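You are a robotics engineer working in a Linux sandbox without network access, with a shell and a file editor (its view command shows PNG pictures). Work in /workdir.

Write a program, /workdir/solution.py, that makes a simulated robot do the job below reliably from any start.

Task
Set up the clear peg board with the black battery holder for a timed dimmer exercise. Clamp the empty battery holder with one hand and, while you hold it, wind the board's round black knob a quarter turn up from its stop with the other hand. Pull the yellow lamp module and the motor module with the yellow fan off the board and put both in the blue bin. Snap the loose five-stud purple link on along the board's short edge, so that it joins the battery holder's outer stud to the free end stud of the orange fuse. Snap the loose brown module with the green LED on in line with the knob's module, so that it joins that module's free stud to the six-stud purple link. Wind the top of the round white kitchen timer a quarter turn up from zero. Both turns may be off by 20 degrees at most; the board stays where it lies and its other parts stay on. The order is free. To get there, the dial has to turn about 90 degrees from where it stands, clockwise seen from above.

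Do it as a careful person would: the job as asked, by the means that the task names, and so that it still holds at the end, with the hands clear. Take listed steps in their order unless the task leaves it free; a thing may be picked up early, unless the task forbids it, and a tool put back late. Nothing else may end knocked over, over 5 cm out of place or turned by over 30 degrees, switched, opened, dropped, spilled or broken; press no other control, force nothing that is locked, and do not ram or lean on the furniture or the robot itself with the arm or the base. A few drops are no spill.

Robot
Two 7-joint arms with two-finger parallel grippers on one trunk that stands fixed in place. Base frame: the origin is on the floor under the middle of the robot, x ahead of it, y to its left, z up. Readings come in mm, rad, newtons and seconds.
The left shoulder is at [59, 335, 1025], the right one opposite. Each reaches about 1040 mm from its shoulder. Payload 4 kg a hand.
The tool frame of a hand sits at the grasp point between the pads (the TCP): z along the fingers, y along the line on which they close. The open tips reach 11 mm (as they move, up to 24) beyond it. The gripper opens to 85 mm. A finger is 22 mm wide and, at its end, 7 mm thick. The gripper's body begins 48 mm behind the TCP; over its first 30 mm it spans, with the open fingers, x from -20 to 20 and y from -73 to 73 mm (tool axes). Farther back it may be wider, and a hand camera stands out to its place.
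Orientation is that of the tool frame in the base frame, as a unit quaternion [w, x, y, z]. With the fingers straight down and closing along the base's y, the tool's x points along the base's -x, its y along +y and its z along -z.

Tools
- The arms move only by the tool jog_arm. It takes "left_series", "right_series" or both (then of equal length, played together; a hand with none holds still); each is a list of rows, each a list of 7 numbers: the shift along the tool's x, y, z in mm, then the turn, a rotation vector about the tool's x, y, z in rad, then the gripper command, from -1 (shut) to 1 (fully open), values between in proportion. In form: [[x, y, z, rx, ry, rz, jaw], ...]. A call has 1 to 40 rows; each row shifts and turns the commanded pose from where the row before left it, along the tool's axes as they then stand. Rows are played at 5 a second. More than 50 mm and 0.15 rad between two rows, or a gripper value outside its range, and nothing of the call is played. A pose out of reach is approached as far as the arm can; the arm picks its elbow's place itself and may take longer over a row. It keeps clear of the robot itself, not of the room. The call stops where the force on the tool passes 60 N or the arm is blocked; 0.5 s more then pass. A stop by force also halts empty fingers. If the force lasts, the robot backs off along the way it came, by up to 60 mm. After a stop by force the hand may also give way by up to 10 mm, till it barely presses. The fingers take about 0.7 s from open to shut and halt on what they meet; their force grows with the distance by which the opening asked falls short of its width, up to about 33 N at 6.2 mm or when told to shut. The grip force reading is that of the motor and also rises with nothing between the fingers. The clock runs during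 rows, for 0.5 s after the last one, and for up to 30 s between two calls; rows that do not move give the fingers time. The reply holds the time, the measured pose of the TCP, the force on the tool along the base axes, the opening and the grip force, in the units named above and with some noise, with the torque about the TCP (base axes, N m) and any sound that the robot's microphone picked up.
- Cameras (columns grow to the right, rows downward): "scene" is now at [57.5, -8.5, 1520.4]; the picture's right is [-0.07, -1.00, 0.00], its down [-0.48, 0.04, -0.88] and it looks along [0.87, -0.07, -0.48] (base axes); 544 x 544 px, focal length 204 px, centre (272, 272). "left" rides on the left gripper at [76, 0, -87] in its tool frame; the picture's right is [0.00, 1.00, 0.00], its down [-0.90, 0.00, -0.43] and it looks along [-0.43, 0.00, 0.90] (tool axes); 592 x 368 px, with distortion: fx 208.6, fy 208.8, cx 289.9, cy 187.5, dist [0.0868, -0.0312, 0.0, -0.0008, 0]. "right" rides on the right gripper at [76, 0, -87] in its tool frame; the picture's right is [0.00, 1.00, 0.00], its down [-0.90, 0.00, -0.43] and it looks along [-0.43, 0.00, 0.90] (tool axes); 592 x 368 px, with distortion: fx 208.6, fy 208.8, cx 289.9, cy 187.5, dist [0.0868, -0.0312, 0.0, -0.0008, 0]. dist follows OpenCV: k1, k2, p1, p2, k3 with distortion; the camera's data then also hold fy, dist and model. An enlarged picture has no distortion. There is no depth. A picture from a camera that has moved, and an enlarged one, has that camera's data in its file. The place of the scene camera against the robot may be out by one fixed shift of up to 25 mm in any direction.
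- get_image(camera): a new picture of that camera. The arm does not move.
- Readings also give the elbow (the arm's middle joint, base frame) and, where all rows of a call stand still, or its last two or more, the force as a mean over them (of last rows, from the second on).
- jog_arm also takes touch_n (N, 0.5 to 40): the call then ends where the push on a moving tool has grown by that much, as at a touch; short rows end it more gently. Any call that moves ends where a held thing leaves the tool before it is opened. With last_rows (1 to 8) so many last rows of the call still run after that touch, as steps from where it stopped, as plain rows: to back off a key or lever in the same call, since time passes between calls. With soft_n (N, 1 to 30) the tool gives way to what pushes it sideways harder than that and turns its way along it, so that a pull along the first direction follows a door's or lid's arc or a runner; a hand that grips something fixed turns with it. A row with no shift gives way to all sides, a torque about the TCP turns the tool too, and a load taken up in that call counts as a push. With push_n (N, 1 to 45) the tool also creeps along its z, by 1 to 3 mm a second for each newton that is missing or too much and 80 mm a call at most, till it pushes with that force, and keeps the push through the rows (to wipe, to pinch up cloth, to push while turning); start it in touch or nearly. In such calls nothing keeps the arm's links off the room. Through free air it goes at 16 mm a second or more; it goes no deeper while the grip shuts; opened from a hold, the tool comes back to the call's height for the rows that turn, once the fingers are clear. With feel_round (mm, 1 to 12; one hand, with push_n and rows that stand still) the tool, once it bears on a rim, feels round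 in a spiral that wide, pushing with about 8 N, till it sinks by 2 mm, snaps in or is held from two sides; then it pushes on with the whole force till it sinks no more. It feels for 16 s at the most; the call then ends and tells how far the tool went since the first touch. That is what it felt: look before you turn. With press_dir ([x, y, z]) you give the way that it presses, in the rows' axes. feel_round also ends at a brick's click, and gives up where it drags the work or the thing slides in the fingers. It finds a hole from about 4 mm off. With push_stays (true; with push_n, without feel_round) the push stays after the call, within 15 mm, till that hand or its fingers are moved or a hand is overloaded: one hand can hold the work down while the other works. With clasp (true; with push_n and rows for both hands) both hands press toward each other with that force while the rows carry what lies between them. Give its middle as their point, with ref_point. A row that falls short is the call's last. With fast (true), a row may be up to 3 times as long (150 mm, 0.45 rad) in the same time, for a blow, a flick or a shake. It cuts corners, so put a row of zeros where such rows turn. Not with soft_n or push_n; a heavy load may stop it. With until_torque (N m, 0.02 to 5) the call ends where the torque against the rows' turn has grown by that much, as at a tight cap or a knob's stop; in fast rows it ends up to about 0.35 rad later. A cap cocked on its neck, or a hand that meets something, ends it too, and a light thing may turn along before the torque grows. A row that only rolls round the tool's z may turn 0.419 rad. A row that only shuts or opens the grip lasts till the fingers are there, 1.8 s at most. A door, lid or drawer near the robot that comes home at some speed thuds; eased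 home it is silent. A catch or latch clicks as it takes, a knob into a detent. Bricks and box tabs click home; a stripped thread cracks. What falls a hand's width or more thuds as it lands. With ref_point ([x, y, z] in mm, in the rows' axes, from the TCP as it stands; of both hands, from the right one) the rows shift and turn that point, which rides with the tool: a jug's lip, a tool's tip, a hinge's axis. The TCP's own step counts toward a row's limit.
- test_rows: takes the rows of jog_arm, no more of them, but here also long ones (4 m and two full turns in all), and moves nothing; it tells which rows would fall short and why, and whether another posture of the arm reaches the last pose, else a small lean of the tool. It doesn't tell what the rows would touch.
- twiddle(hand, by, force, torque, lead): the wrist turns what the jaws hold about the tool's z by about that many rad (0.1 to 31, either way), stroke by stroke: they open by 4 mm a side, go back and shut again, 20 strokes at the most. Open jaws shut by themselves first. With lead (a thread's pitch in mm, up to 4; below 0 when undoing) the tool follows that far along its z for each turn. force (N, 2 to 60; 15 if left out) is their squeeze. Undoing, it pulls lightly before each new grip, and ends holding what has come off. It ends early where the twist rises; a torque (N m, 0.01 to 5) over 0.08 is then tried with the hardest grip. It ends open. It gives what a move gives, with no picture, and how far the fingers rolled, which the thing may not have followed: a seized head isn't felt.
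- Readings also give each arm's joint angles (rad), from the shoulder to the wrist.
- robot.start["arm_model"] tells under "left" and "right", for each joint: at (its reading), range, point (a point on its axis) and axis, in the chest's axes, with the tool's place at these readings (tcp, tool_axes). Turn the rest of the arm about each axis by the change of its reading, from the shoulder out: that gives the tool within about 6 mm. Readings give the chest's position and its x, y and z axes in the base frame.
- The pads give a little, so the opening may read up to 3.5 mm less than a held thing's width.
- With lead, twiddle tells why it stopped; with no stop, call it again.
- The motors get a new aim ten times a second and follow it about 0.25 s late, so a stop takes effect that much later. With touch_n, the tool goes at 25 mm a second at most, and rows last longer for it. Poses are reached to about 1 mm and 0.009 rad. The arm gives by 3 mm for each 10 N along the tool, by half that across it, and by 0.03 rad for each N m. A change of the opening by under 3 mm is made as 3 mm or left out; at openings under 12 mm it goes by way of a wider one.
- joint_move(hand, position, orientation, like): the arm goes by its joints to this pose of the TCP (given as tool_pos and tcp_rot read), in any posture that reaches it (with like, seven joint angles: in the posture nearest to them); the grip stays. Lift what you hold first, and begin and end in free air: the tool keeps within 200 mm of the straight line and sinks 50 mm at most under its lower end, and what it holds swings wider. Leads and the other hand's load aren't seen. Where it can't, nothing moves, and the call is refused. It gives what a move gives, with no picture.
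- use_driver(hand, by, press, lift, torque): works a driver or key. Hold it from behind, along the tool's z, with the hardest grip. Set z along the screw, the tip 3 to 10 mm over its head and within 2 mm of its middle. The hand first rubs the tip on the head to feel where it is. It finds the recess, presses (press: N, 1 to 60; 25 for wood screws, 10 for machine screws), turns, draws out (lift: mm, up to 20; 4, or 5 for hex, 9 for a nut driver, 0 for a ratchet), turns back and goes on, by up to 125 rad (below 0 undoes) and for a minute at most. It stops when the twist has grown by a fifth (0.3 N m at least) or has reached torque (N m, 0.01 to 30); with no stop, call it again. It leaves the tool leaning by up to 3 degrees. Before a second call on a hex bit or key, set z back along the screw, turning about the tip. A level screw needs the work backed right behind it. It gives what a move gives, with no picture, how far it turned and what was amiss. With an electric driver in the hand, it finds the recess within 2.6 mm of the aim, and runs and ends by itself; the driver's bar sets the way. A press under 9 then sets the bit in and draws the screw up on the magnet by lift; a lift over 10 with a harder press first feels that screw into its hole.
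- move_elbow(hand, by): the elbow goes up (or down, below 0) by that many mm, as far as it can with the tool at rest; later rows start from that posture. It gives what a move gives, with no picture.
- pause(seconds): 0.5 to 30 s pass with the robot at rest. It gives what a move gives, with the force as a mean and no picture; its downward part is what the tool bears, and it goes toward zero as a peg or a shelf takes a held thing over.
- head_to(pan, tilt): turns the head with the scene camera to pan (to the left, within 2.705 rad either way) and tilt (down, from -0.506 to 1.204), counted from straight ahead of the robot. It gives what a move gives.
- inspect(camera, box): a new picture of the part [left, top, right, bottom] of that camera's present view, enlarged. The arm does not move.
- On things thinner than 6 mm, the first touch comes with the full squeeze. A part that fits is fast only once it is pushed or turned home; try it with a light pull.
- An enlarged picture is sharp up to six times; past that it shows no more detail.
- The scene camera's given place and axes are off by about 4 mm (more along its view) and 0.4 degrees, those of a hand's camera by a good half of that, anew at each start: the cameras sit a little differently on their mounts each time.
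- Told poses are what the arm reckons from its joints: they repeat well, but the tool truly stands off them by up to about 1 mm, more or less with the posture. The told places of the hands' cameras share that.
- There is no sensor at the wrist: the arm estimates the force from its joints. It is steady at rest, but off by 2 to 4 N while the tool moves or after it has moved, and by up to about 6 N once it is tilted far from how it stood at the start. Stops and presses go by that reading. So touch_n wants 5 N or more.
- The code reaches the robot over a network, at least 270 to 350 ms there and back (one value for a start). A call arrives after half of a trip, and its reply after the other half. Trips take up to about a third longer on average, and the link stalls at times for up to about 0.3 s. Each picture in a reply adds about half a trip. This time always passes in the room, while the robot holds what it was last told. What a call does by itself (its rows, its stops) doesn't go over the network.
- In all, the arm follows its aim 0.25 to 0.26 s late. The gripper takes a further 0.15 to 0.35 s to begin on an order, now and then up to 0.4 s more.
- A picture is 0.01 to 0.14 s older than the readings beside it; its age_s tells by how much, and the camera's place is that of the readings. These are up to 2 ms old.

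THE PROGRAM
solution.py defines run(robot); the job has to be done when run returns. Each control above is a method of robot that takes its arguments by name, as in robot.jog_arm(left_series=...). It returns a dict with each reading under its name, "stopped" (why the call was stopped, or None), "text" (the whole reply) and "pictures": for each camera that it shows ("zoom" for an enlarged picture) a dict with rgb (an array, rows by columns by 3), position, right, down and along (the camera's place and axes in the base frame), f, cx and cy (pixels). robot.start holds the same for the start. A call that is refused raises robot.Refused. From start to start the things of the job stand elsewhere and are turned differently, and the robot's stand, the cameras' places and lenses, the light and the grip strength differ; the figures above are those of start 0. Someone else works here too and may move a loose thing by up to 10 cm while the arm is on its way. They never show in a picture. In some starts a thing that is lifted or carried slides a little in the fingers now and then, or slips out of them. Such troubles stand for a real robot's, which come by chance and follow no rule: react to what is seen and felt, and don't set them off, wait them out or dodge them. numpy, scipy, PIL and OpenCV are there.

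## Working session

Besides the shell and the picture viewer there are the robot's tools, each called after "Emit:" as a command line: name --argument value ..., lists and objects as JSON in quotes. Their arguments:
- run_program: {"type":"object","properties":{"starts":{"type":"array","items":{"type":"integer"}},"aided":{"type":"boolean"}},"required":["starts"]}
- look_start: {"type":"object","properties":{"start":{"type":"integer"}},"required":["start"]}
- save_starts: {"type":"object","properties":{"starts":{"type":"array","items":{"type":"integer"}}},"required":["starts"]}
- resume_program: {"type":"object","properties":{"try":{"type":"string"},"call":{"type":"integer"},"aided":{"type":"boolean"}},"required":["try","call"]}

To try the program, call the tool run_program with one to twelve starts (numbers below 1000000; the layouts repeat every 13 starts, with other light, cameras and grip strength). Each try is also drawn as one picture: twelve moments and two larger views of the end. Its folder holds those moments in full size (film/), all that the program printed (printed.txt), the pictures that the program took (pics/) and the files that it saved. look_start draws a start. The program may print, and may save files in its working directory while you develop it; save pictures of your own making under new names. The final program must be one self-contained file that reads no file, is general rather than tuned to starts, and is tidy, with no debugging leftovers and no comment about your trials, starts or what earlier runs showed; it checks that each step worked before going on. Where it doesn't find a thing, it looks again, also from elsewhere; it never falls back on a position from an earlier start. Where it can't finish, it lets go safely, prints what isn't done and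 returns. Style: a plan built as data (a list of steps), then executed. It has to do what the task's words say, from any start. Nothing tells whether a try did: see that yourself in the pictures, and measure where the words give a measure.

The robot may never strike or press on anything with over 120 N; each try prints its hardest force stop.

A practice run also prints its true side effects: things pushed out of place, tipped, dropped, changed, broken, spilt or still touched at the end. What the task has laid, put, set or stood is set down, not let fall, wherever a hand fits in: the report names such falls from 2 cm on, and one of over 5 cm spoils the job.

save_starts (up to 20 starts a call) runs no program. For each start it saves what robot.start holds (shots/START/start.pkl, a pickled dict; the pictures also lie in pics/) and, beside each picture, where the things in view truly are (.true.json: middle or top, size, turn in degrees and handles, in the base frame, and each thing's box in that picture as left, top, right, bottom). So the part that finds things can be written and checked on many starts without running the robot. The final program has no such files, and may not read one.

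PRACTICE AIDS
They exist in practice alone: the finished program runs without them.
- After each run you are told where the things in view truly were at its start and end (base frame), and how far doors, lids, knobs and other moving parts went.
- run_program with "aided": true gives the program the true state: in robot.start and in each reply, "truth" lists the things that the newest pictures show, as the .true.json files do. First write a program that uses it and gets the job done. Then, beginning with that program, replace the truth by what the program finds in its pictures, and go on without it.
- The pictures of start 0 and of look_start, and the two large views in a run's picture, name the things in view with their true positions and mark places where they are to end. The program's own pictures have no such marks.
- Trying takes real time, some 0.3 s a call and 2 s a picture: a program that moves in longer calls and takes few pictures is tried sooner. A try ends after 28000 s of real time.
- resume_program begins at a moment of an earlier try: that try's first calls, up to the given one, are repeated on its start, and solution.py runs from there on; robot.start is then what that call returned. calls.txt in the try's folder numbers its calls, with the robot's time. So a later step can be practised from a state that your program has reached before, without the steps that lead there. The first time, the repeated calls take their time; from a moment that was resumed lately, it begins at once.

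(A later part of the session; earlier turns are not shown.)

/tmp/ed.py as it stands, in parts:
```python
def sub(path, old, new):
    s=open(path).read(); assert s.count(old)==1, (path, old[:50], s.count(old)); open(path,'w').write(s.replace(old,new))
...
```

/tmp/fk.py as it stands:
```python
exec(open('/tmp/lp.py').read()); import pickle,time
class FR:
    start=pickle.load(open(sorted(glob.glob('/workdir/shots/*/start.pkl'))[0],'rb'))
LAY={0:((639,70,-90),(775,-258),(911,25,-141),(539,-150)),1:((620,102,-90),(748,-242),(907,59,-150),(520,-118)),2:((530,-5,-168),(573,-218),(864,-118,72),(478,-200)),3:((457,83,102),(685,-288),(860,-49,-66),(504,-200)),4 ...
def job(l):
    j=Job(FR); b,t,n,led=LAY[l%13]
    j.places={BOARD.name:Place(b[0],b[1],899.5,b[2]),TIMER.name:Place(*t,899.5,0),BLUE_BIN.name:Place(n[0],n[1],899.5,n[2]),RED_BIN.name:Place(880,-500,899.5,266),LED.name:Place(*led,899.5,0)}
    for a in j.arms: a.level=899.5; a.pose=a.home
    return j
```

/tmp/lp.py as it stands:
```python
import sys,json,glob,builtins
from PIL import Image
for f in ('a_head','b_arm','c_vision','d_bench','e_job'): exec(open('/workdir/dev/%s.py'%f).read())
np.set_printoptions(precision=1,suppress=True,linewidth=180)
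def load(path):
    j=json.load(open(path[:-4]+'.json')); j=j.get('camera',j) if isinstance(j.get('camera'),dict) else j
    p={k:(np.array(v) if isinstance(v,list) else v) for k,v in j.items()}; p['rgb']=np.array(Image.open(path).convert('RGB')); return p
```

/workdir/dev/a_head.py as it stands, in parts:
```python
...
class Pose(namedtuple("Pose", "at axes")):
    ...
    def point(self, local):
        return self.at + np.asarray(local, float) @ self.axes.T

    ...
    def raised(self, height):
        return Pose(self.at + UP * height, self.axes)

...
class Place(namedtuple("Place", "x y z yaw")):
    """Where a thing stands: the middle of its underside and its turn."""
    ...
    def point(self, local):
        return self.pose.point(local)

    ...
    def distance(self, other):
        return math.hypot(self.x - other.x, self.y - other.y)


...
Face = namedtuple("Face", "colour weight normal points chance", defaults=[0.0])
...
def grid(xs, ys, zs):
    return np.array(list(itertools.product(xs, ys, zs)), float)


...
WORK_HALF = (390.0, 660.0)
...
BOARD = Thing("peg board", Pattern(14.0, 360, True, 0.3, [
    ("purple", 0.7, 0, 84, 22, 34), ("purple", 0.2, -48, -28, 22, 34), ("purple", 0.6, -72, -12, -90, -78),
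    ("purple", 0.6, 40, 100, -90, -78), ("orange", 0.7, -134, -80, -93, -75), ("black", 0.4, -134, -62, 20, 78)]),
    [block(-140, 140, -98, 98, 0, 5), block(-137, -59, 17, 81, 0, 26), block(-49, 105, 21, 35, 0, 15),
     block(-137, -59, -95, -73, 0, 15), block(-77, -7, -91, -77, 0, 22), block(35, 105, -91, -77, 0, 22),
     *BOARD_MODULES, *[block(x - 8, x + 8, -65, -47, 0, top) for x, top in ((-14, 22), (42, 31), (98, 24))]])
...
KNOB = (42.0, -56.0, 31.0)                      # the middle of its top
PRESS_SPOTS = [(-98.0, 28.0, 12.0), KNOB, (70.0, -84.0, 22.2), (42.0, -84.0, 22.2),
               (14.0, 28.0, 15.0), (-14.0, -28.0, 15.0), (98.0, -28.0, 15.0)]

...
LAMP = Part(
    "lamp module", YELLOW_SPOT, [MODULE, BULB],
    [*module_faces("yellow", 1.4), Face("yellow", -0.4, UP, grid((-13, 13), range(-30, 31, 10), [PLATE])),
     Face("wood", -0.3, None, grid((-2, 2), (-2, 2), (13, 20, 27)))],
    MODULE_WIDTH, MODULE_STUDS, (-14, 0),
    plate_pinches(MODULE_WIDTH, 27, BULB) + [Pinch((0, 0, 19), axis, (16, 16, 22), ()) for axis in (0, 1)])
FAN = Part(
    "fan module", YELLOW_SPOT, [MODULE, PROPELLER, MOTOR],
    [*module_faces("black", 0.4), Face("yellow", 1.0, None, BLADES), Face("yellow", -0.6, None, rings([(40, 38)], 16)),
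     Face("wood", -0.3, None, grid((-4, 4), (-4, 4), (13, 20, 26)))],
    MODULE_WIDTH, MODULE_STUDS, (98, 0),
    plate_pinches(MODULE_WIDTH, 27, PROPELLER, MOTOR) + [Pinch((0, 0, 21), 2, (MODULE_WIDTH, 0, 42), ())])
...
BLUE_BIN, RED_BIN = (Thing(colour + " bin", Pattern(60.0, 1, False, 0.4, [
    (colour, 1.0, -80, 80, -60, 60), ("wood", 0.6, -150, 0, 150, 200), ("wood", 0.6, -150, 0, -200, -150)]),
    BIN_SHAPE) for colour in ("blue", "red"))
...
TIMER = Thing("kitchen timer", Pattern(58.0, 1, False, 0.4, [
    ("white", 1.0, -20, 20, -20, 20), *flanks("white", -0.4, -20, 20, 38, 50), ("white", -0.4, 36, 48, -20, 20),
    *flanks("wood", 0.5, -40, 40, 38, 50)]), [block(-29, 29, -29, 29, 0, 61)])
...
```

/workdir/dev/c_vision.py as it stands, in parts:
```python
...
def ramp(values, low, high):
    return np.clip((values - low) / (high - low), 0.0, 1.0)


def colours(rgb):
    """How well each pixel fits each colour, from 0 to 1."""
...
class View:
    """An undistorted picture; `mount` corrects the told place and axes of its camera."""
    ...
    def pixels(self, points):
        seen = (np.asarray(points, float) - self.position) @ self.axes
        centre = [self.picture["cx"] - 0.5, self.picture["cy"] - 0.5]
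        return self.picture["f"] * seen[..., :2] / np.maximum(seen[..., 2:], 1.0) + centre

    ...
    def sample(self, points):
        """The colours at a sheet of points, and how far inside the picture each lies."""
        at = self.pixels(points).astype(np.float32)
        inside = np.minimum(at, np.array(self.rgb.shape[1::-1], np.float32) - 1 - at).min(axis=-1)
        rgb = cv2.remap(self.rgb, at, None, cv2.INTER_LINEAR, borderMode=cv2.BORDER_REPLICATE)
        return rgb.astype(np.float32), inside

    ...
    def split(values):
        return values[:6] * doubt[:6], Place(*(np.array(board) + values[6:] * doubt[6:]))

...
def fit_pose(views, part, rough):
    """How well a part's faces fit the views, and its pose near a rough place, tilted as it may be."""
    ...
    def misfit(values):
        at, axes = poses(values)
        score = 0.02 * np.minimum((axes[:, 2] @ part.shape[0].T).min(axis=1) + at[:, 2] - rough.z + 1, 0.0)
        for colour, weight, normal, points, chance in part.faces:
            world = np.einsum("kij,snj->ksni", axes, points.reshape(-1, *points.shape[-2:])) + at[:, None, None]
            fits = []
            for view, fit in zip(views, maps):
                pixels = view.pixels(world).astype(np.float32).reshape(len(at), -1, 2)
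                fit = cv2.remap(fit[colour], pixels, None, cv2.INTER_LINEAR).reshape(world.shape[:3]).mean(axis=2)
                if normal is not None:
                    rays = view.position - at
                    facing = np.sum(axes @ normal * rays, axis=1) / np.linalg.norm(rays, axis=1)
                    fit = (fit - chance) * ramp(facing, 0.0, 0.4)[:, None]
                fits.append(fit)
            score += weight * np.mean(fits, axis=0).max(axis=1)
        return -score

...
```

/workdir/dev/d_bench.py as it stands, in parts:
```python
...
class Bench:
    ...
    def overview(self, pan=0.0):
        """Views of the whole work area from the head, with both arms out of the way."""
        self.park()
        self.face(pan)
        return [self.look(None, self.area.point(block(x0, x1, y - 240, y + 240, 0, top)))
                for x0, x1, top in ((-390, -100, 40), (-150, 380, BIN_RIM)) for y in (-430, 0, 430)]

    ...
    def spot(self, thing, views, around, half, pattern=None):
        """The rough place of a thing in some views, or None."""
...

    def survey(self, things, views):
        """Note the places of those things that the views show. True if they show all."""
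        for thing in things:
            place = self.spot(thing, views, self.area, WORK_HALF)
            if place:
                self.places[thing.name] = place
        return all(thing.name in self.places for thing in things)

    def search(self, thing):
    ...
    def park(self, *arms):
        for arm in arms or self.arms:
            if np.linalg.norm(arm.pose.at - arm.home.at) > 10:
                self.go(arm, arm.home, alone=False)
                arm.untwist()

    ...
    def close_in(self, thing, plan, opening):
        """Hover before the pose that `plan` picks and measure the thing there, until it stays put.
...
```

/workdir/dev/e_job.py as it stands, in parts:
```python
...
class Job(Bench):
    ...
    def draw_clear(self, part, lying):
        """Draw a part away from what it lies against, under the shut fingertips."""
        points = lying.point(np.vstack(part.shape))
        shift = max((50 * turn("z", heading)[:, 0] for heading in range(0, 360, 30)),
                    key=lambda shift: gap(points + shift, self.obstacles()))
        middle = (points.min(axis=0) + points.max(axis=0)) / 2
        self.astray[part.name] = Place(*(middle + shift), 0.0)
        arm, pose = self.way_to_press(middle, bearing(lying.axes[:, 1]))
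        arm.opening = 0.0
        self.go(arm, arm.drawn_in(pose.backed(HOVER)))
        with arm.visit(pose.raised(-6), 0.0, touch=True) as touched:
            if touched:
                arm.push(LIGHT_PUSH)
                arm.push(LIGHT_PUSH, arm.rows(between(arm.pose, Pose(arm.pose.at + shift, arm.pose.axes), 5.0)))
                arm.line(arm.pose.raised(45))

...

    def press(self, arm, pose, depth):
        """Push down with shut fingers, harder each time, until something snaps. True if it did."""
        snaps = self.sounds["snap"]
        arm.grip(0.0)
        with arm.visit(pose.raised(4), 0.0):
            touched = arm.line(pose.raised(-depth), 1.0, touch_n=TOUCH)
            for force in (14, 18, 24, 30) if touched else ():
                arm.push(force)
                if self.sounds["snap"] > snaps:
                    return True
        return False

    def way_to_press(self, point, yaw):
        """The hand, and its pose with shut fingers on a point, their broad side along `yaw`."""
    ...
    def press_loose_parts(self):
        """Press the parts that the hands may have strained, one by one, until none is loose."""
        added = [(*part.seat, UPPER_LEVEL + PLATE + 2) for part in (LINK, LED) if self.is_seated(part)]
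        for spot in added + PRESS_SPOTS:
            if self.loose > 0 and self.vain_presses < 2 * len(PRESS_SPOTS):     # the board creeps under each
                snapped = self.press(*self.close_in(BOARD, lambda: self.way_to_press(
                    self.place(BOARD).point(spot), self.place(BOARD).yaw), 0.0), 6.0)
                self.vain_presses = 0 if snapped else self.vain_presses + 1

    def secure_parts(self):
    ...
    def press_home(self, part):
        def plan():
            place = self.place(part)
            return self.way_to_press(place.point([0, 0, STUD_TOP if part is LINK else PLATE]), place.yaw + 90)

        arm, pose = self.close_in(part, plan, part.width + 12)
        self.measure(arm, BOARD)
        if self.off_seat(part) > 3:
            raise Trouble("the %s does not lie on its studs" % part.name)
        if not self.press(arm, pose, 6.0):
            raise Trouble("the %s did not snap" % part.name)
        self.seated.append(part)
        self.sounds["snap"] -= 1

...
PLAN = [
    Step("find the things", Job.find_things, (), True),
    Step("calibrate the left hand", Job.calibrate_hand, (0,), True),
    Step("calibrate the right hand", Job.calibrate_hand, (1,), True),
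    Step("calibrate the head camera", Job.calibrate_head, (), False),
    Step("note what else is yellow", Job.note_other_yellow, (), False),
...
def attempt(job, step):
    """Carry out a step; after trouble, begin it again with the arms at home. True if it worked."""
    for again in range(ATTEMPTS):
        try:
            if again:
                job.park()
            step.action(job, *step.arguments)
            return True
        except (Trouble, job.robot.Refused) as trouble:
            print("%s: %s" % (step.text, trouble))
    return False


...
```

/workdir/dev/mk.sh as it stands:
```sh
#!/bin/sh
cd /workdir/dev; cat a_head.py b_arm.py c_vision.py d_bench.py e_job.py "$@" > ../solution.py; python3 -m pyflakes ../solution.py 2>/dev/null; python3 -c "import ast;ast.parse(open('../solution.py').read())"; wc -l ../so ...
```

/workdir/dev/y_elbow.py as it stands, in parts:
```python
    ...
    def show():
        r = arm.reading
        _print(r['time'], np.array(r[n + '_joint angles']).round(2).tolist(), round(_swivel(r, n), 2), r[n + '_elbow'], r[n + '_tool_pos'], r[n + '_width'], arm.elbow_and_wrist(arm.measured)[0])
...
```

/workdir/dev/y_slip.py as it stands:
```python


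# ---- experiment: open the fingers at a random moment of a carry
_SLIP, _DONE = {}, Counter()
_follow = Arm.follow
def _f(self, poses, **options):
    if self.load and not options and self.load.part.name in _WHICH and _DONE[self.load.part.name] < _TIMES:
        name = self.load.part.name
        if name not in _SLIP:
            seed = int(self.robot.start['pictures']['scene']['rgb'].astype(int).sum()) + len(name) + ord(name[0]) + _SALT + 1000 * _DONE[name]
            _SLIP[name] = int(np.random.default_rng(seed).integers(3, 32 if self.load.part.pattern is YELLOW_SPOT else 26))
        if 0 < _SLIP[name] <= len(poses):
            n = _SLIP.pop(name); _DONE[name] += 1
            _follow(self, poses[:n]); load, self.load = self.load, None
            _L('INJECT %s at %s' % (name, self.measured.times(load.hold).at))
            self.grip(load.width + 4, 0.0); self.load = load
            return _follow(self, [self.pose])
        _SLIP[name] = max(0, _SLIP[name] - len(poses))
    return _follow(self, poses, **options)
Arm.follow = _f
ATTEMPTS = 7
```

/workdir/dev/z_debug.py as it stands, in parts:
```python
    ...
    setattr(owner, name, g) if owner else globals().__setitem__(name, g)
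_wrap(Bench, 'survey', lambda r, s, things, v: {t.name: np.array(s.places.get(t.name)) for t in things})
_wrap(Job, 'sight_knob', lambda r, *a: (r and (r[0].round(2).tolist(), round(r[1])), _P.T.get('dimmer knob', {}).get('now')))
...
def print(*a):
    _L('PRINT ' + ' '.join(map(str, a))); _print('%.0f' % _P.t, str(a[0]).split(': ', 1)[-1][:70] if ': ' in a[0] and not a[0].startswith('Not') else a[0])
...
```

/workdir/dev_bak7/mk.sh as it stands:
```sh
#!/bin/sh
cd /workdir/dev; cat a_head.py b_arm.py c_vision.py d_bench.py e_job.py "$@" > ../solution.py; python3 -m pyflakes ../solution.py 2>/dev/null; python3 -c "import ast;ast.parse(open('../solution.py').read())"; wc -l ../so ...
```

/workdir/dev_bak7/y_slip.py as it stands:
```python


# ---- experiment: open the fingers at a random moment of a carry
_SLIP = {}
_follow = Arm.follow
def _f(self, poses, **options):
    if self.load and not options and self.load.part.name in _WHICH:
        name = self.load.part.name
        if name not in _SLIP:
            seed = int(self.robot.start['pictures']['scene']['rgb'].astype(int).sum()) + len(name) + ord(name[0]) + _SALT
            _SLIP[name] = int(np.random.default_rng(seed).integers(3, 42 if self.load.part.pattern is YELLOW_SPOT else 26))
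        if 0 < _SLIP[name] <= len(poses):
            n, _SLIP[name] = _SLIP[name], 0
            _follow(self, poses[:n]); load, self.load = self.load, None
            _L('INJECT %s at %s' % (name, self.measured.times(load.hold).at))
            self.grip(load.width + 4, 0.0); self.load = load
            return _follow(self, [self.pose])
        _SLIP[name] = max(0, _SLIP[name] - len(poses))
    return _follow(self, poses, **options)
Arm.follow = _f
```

```bash
cd /workdir/dev; cat > /tmp/q41.py <<'E'
exec(open('/tmp/fk.py').read())
F=pickle.load(open('/tmp/f3013.pkl','rb'))
s=F[0]; V=[View(dict(p,rgb=p['rgb'].astype(np.float32)),m) for p,m in s['views']]
sc,P=fit_pose(V,LAMP,Place(*s['rough'])); print(sc,P.at,P.axes[:,2],P.point([0,0,16]))
faces=list(LAMP.faces)+[Face('white',1,None,grid((-2,2),(-2,2),(13,17))),Face('white',1,None,grid((-2,2),(-2,2),(24,28)))]
for f in faces:
    pts=P.point(f.points.reshape(-1,3)); row=[]
    for v in V:
        rgb,_=v.sample(pts[None]); c=colours(rgb)[f.colour].mean(); ray=v.position-P.at; ray/=np.linalg.norm(ray)
        fa=1 if f.normal is None else float(ramp(P.axes@f.normal@ray,0,0.4))
        row.append('%.2f x%.1f %s'%(c,fa,np.median(rgb[0],axis=0).astype(int)) if fa>0 else '-')
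    print(f.colour,f.weight,f.normal,row)
ims=[]
for v in V:
    im=np.clip(v.rgb,0,255).astype(np.uint8).copy(); c=v.pixels(P.point([0,0,12])).astype(int); r=int(60*v.picture['f']/np.linalg.norm(v.position-P.at))
    k=480/(2*r); M=np.array([[k,0,240-k*c[0]],[0,k,240-k*c[1]]]); o=cv2.warpAffine(im,M,(480,480))
    for q in v.pixels(P.point(np.vstack(LAMP.shape))): cv2.circle(o,tuple((M@[*q,1]).astype(int).tolist()),2,(255,0,0),-1)
    ims.append(o)
cv2.imwrite('/tmp/a.png',np.hstack(ims)[...,::-1])
E
python3 /tmp/q41.py
```

```text
0.2987352822959751 [648.4 137.8 915.7] [-0.2  1.  -0.2] [645.6 153.3 912.8]
yellow 1.4 [0. 0. 1.] ['-', '0.42 x1.0 [60 46 20]', '-', '-']
white 0.3 [0. 0. 1.] ['-', '0.00 x1.0 [64 54 43]', '-', '-']
white 0.8 [-0. -0. -1.] ['0.64 x0.4 [127 113  97]', '-', '0.74 x0.4 [120 108  95]', '0.72 x1.0 [96 89 79]']
white -0.3 [-0. -0. -1.] ['0.51 x0.4 [123 105  86]', '-', '0.67 x0.4 [126 119 110]', '0.13 x1.0 [87 73 56]']
white -0.15 [-0. -0. -1.] ['0.29 x0.4 [108  93  72]', '-', '0.35 x0.4 [104  91  76]', '0.11 x1.0 [89 77 63]']
white 0.4 [1, 0, 0] ['-', '-', '-', '-']
white 0.4 [-1, 0, 0] ['0.86 x1.0 [146 143 137]', '1.00 x1.0 [160 157 150]', '1.00 x1.0 [140 132 127]', '0.97 x1.0 [117 111 103]']
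yellow -0.4 [0. 0. 1.] ['-', '0.00 x1.0 [108  99  89]', '-', '-']
wood -0.3 None ['0.22 x1.0 [170 161 147]', '0.08 x1.0 [119 111  99]', '0.00 x1.0 [125 117 106]', '0.15 x1.0 [112 105  94]']
white 1 None ['0.70 x1.0 [151 145 137]', '0.68 x1.0 [121 118 112]', '0.66 x1.0 [102  97  91]', '0.87 x1.0 [112 105  97]']
white 1 None ['0.89 x1.0 [171 160 144]', '0.82 x1.0 [121 112 100]', '1.00 x1.0 [140 131 118]', '0.81 x1.0 [127 119 105]']
```

View /tmp/a.png

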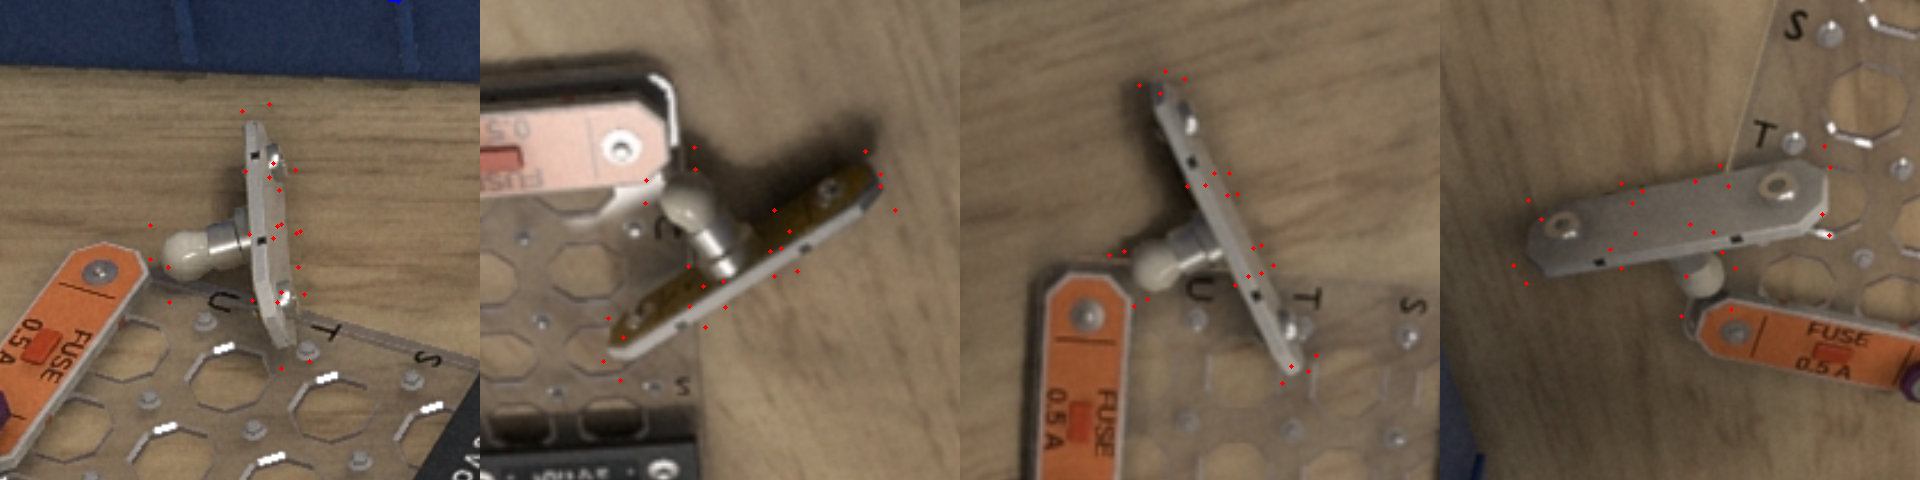

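```bash
cd /workdir/dev; cat > /tmp/e7.py <<'E'
exec(open('/tmp/ed.py').read())
sub('a_head.py','''     Face("wood", -0.3, None, grid((-2, 2), (-2, 2), (13, 20, 27)))],''',
'''     Face("wood", -0.3, None, grid((-2, 2), (-2, 2), (13, 20, 27))),
     Face("white", 0.4, None, grid((-2, 2), (-2, 2), (15, 24, 28)), 0.25)],''')
sub('c_vision.py','''                if normal is not None:
                    rays = view.position - at
                    facing = np.sum(axes @ normal * rays, axis=1) / np.linalg.norm(rays, axis=1)
                    fit = (fit - chance) * ramp(facing, 0.0, 0.4)[:, None]
                fits.append(fit)
''','''                rays, facing = view.position - at, np.ones(len(at))
                if normal is not None:
                    facing = np.sum(axes @ normal * rays, axis=1) / np.linalg.norm(rays, axis=1)
                fits.append((fit - chance) * ramp(facing, 0.0, 0.4)[:, None])
''')
sub('a_head.py','''PRESS_SPOTS = [(-98.0, 28.0, 12.0), KNOB, (70.0, -84.0, 22.2), (42.0, -84.0, 22.2),
''','''PRESS_SPOTS = [(70.0, -84.0, 22.2), (-98.0, 28.0, 12.0), (42.0, -84.0, 22.2), (98.0, -84.0, 22.2),
''')
sub('e_job.py','''                snapped = self.press(*self.close_in(BOARD, lambda: self.way_to_press(
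                    self.place(BOARD).point(spot), self.place(BOARD).yaw), 0.0), 6.0)
                self.vain_presses = 0 if snapped else self.vain_presses + 1
''','''                self.vain_presses += not self.press(*self.close_in(BOARD, lambda: self.way_to_press(
                    self.place(BOARD).point(spot), self.place(BOARD).yaw), 0.0))
''')
sub('e_job.py','def press(self, arm, pose, depth):','def press(self, arm, pose):')
sub('e_job.py','pose.raised(-depth)','pose.raised(-6)')
sub('e_job.py','self.press(arm, pose, 6.0)','self.press(arm, pose)')
sub('d_bench.py','''    def survey(self, things, views):
        """Note the places of those things that the views show. True if they show all."""
        for thing in things:
            place = self.spot(thing, views, self.area, WORK_HALF)
            if place:
                self.places[thing.name] = place
        return all(thing.name in self.places for thing in things)
''','''    def survey(self, things, views, beyond=0.0):
        """Note the things that the views show, if they lie `beyond` their known place. True if all are known."""
        for thing in things:
            place, known = self.spot(thing, views, self.area, WORK_HALF), self.places.get(thing.name)
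            if place and (not known or place.distance(known) >= beyond):
                self.places[thing.name] = place
        return all(thing.name in self.places for thing in things)

    def take_stock(self):
        """With the arms at home, see whether anything has been moved."""
        self.survey([BOARD, BLUE_BIN, TIMER], self.overview(), 30.0)
''')
sub('e_job.py','''after trouble, begin it again with the arms at home.''','''after trouble, take stock and begin it again.''')
sub('e_job.py','''                job.park()
            step''','''                job.take_stock()
            step''')
sub('z_debug.py',"lambda r, s, things, v: {","lambda r, s, things, v, *b: {")
E
cp -r /workdir/dev /workdir/dev_bak8; python3 /tmp/e7.py; ./mk.sh; cat > /tmp/q42.py <<'E'
exec(open('/tmp/fk.py').read())
OLD=LAMP._replace(faces=LAMP.faces[:-1])
for f in sorted(glob.glob('/workdir/runs/0[56]*_start*/fits.pkl')):
    seen=[]
    for s in pickle.load(open(f,'rb')):
        if s['part']!=LAMP.name or len(s['views'])<3 or any(np.hypot(*(np.array(s['rough'][:2])-r))<40 for r in seen): continue
        seen.append(np.array(s['rough'][:2])); V=[View(dict(p,rgb=p['rgb'].astype(np.float32)),m) for p,m in s['views']]
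        out=[]
        for part in (OLD,LAMP):
            sc,P=fit_pose(V,part,Place(*s['rough'])); out.append('%.2f %s %3d'%(sc,P.point([0,0,16]).round(),math.degrees(math.acos(P.axes[2,2]))))
        print(f.split('/')[-2],*out,s['truth'] and (s['truth']['centre'],s['truth']['tilt']),flush=True)
E
python3 /tmp/q42.py
```

```text
1789 ../solution.py
064_start3010 0.81 [537.   8. 935.]  24 1.00 [537.   8. 935.]  24 None
064_start3011 -0.20 [561.  98. 937.] 124 -0.13 [606. 160. 908.] 175 None
066_start3010 0.70 [471.  59. 927.]   1 0.82 [471.  58. 927.]   2 None
066_start3013 0.30 [646. 153. 913.] 100 0.53 [645. 153. 914.]  99 None
066_start3013 -0.07 [769. 234. 916.] 142 -0.13 [769. 234. 916.] 142 None
```

```bash
cd /workdir/dev; cat > y_a.py <<'E'
_WHICH, _SALT, _TIMES = (LAMP.name, FAN.name), 5, 2
PLAN[7:-1] = []
ATTEMPTS = 6
E
./mk.sh y_slip.py y_a.py z_debug.py
```

```text
1885 ../solution.py
```

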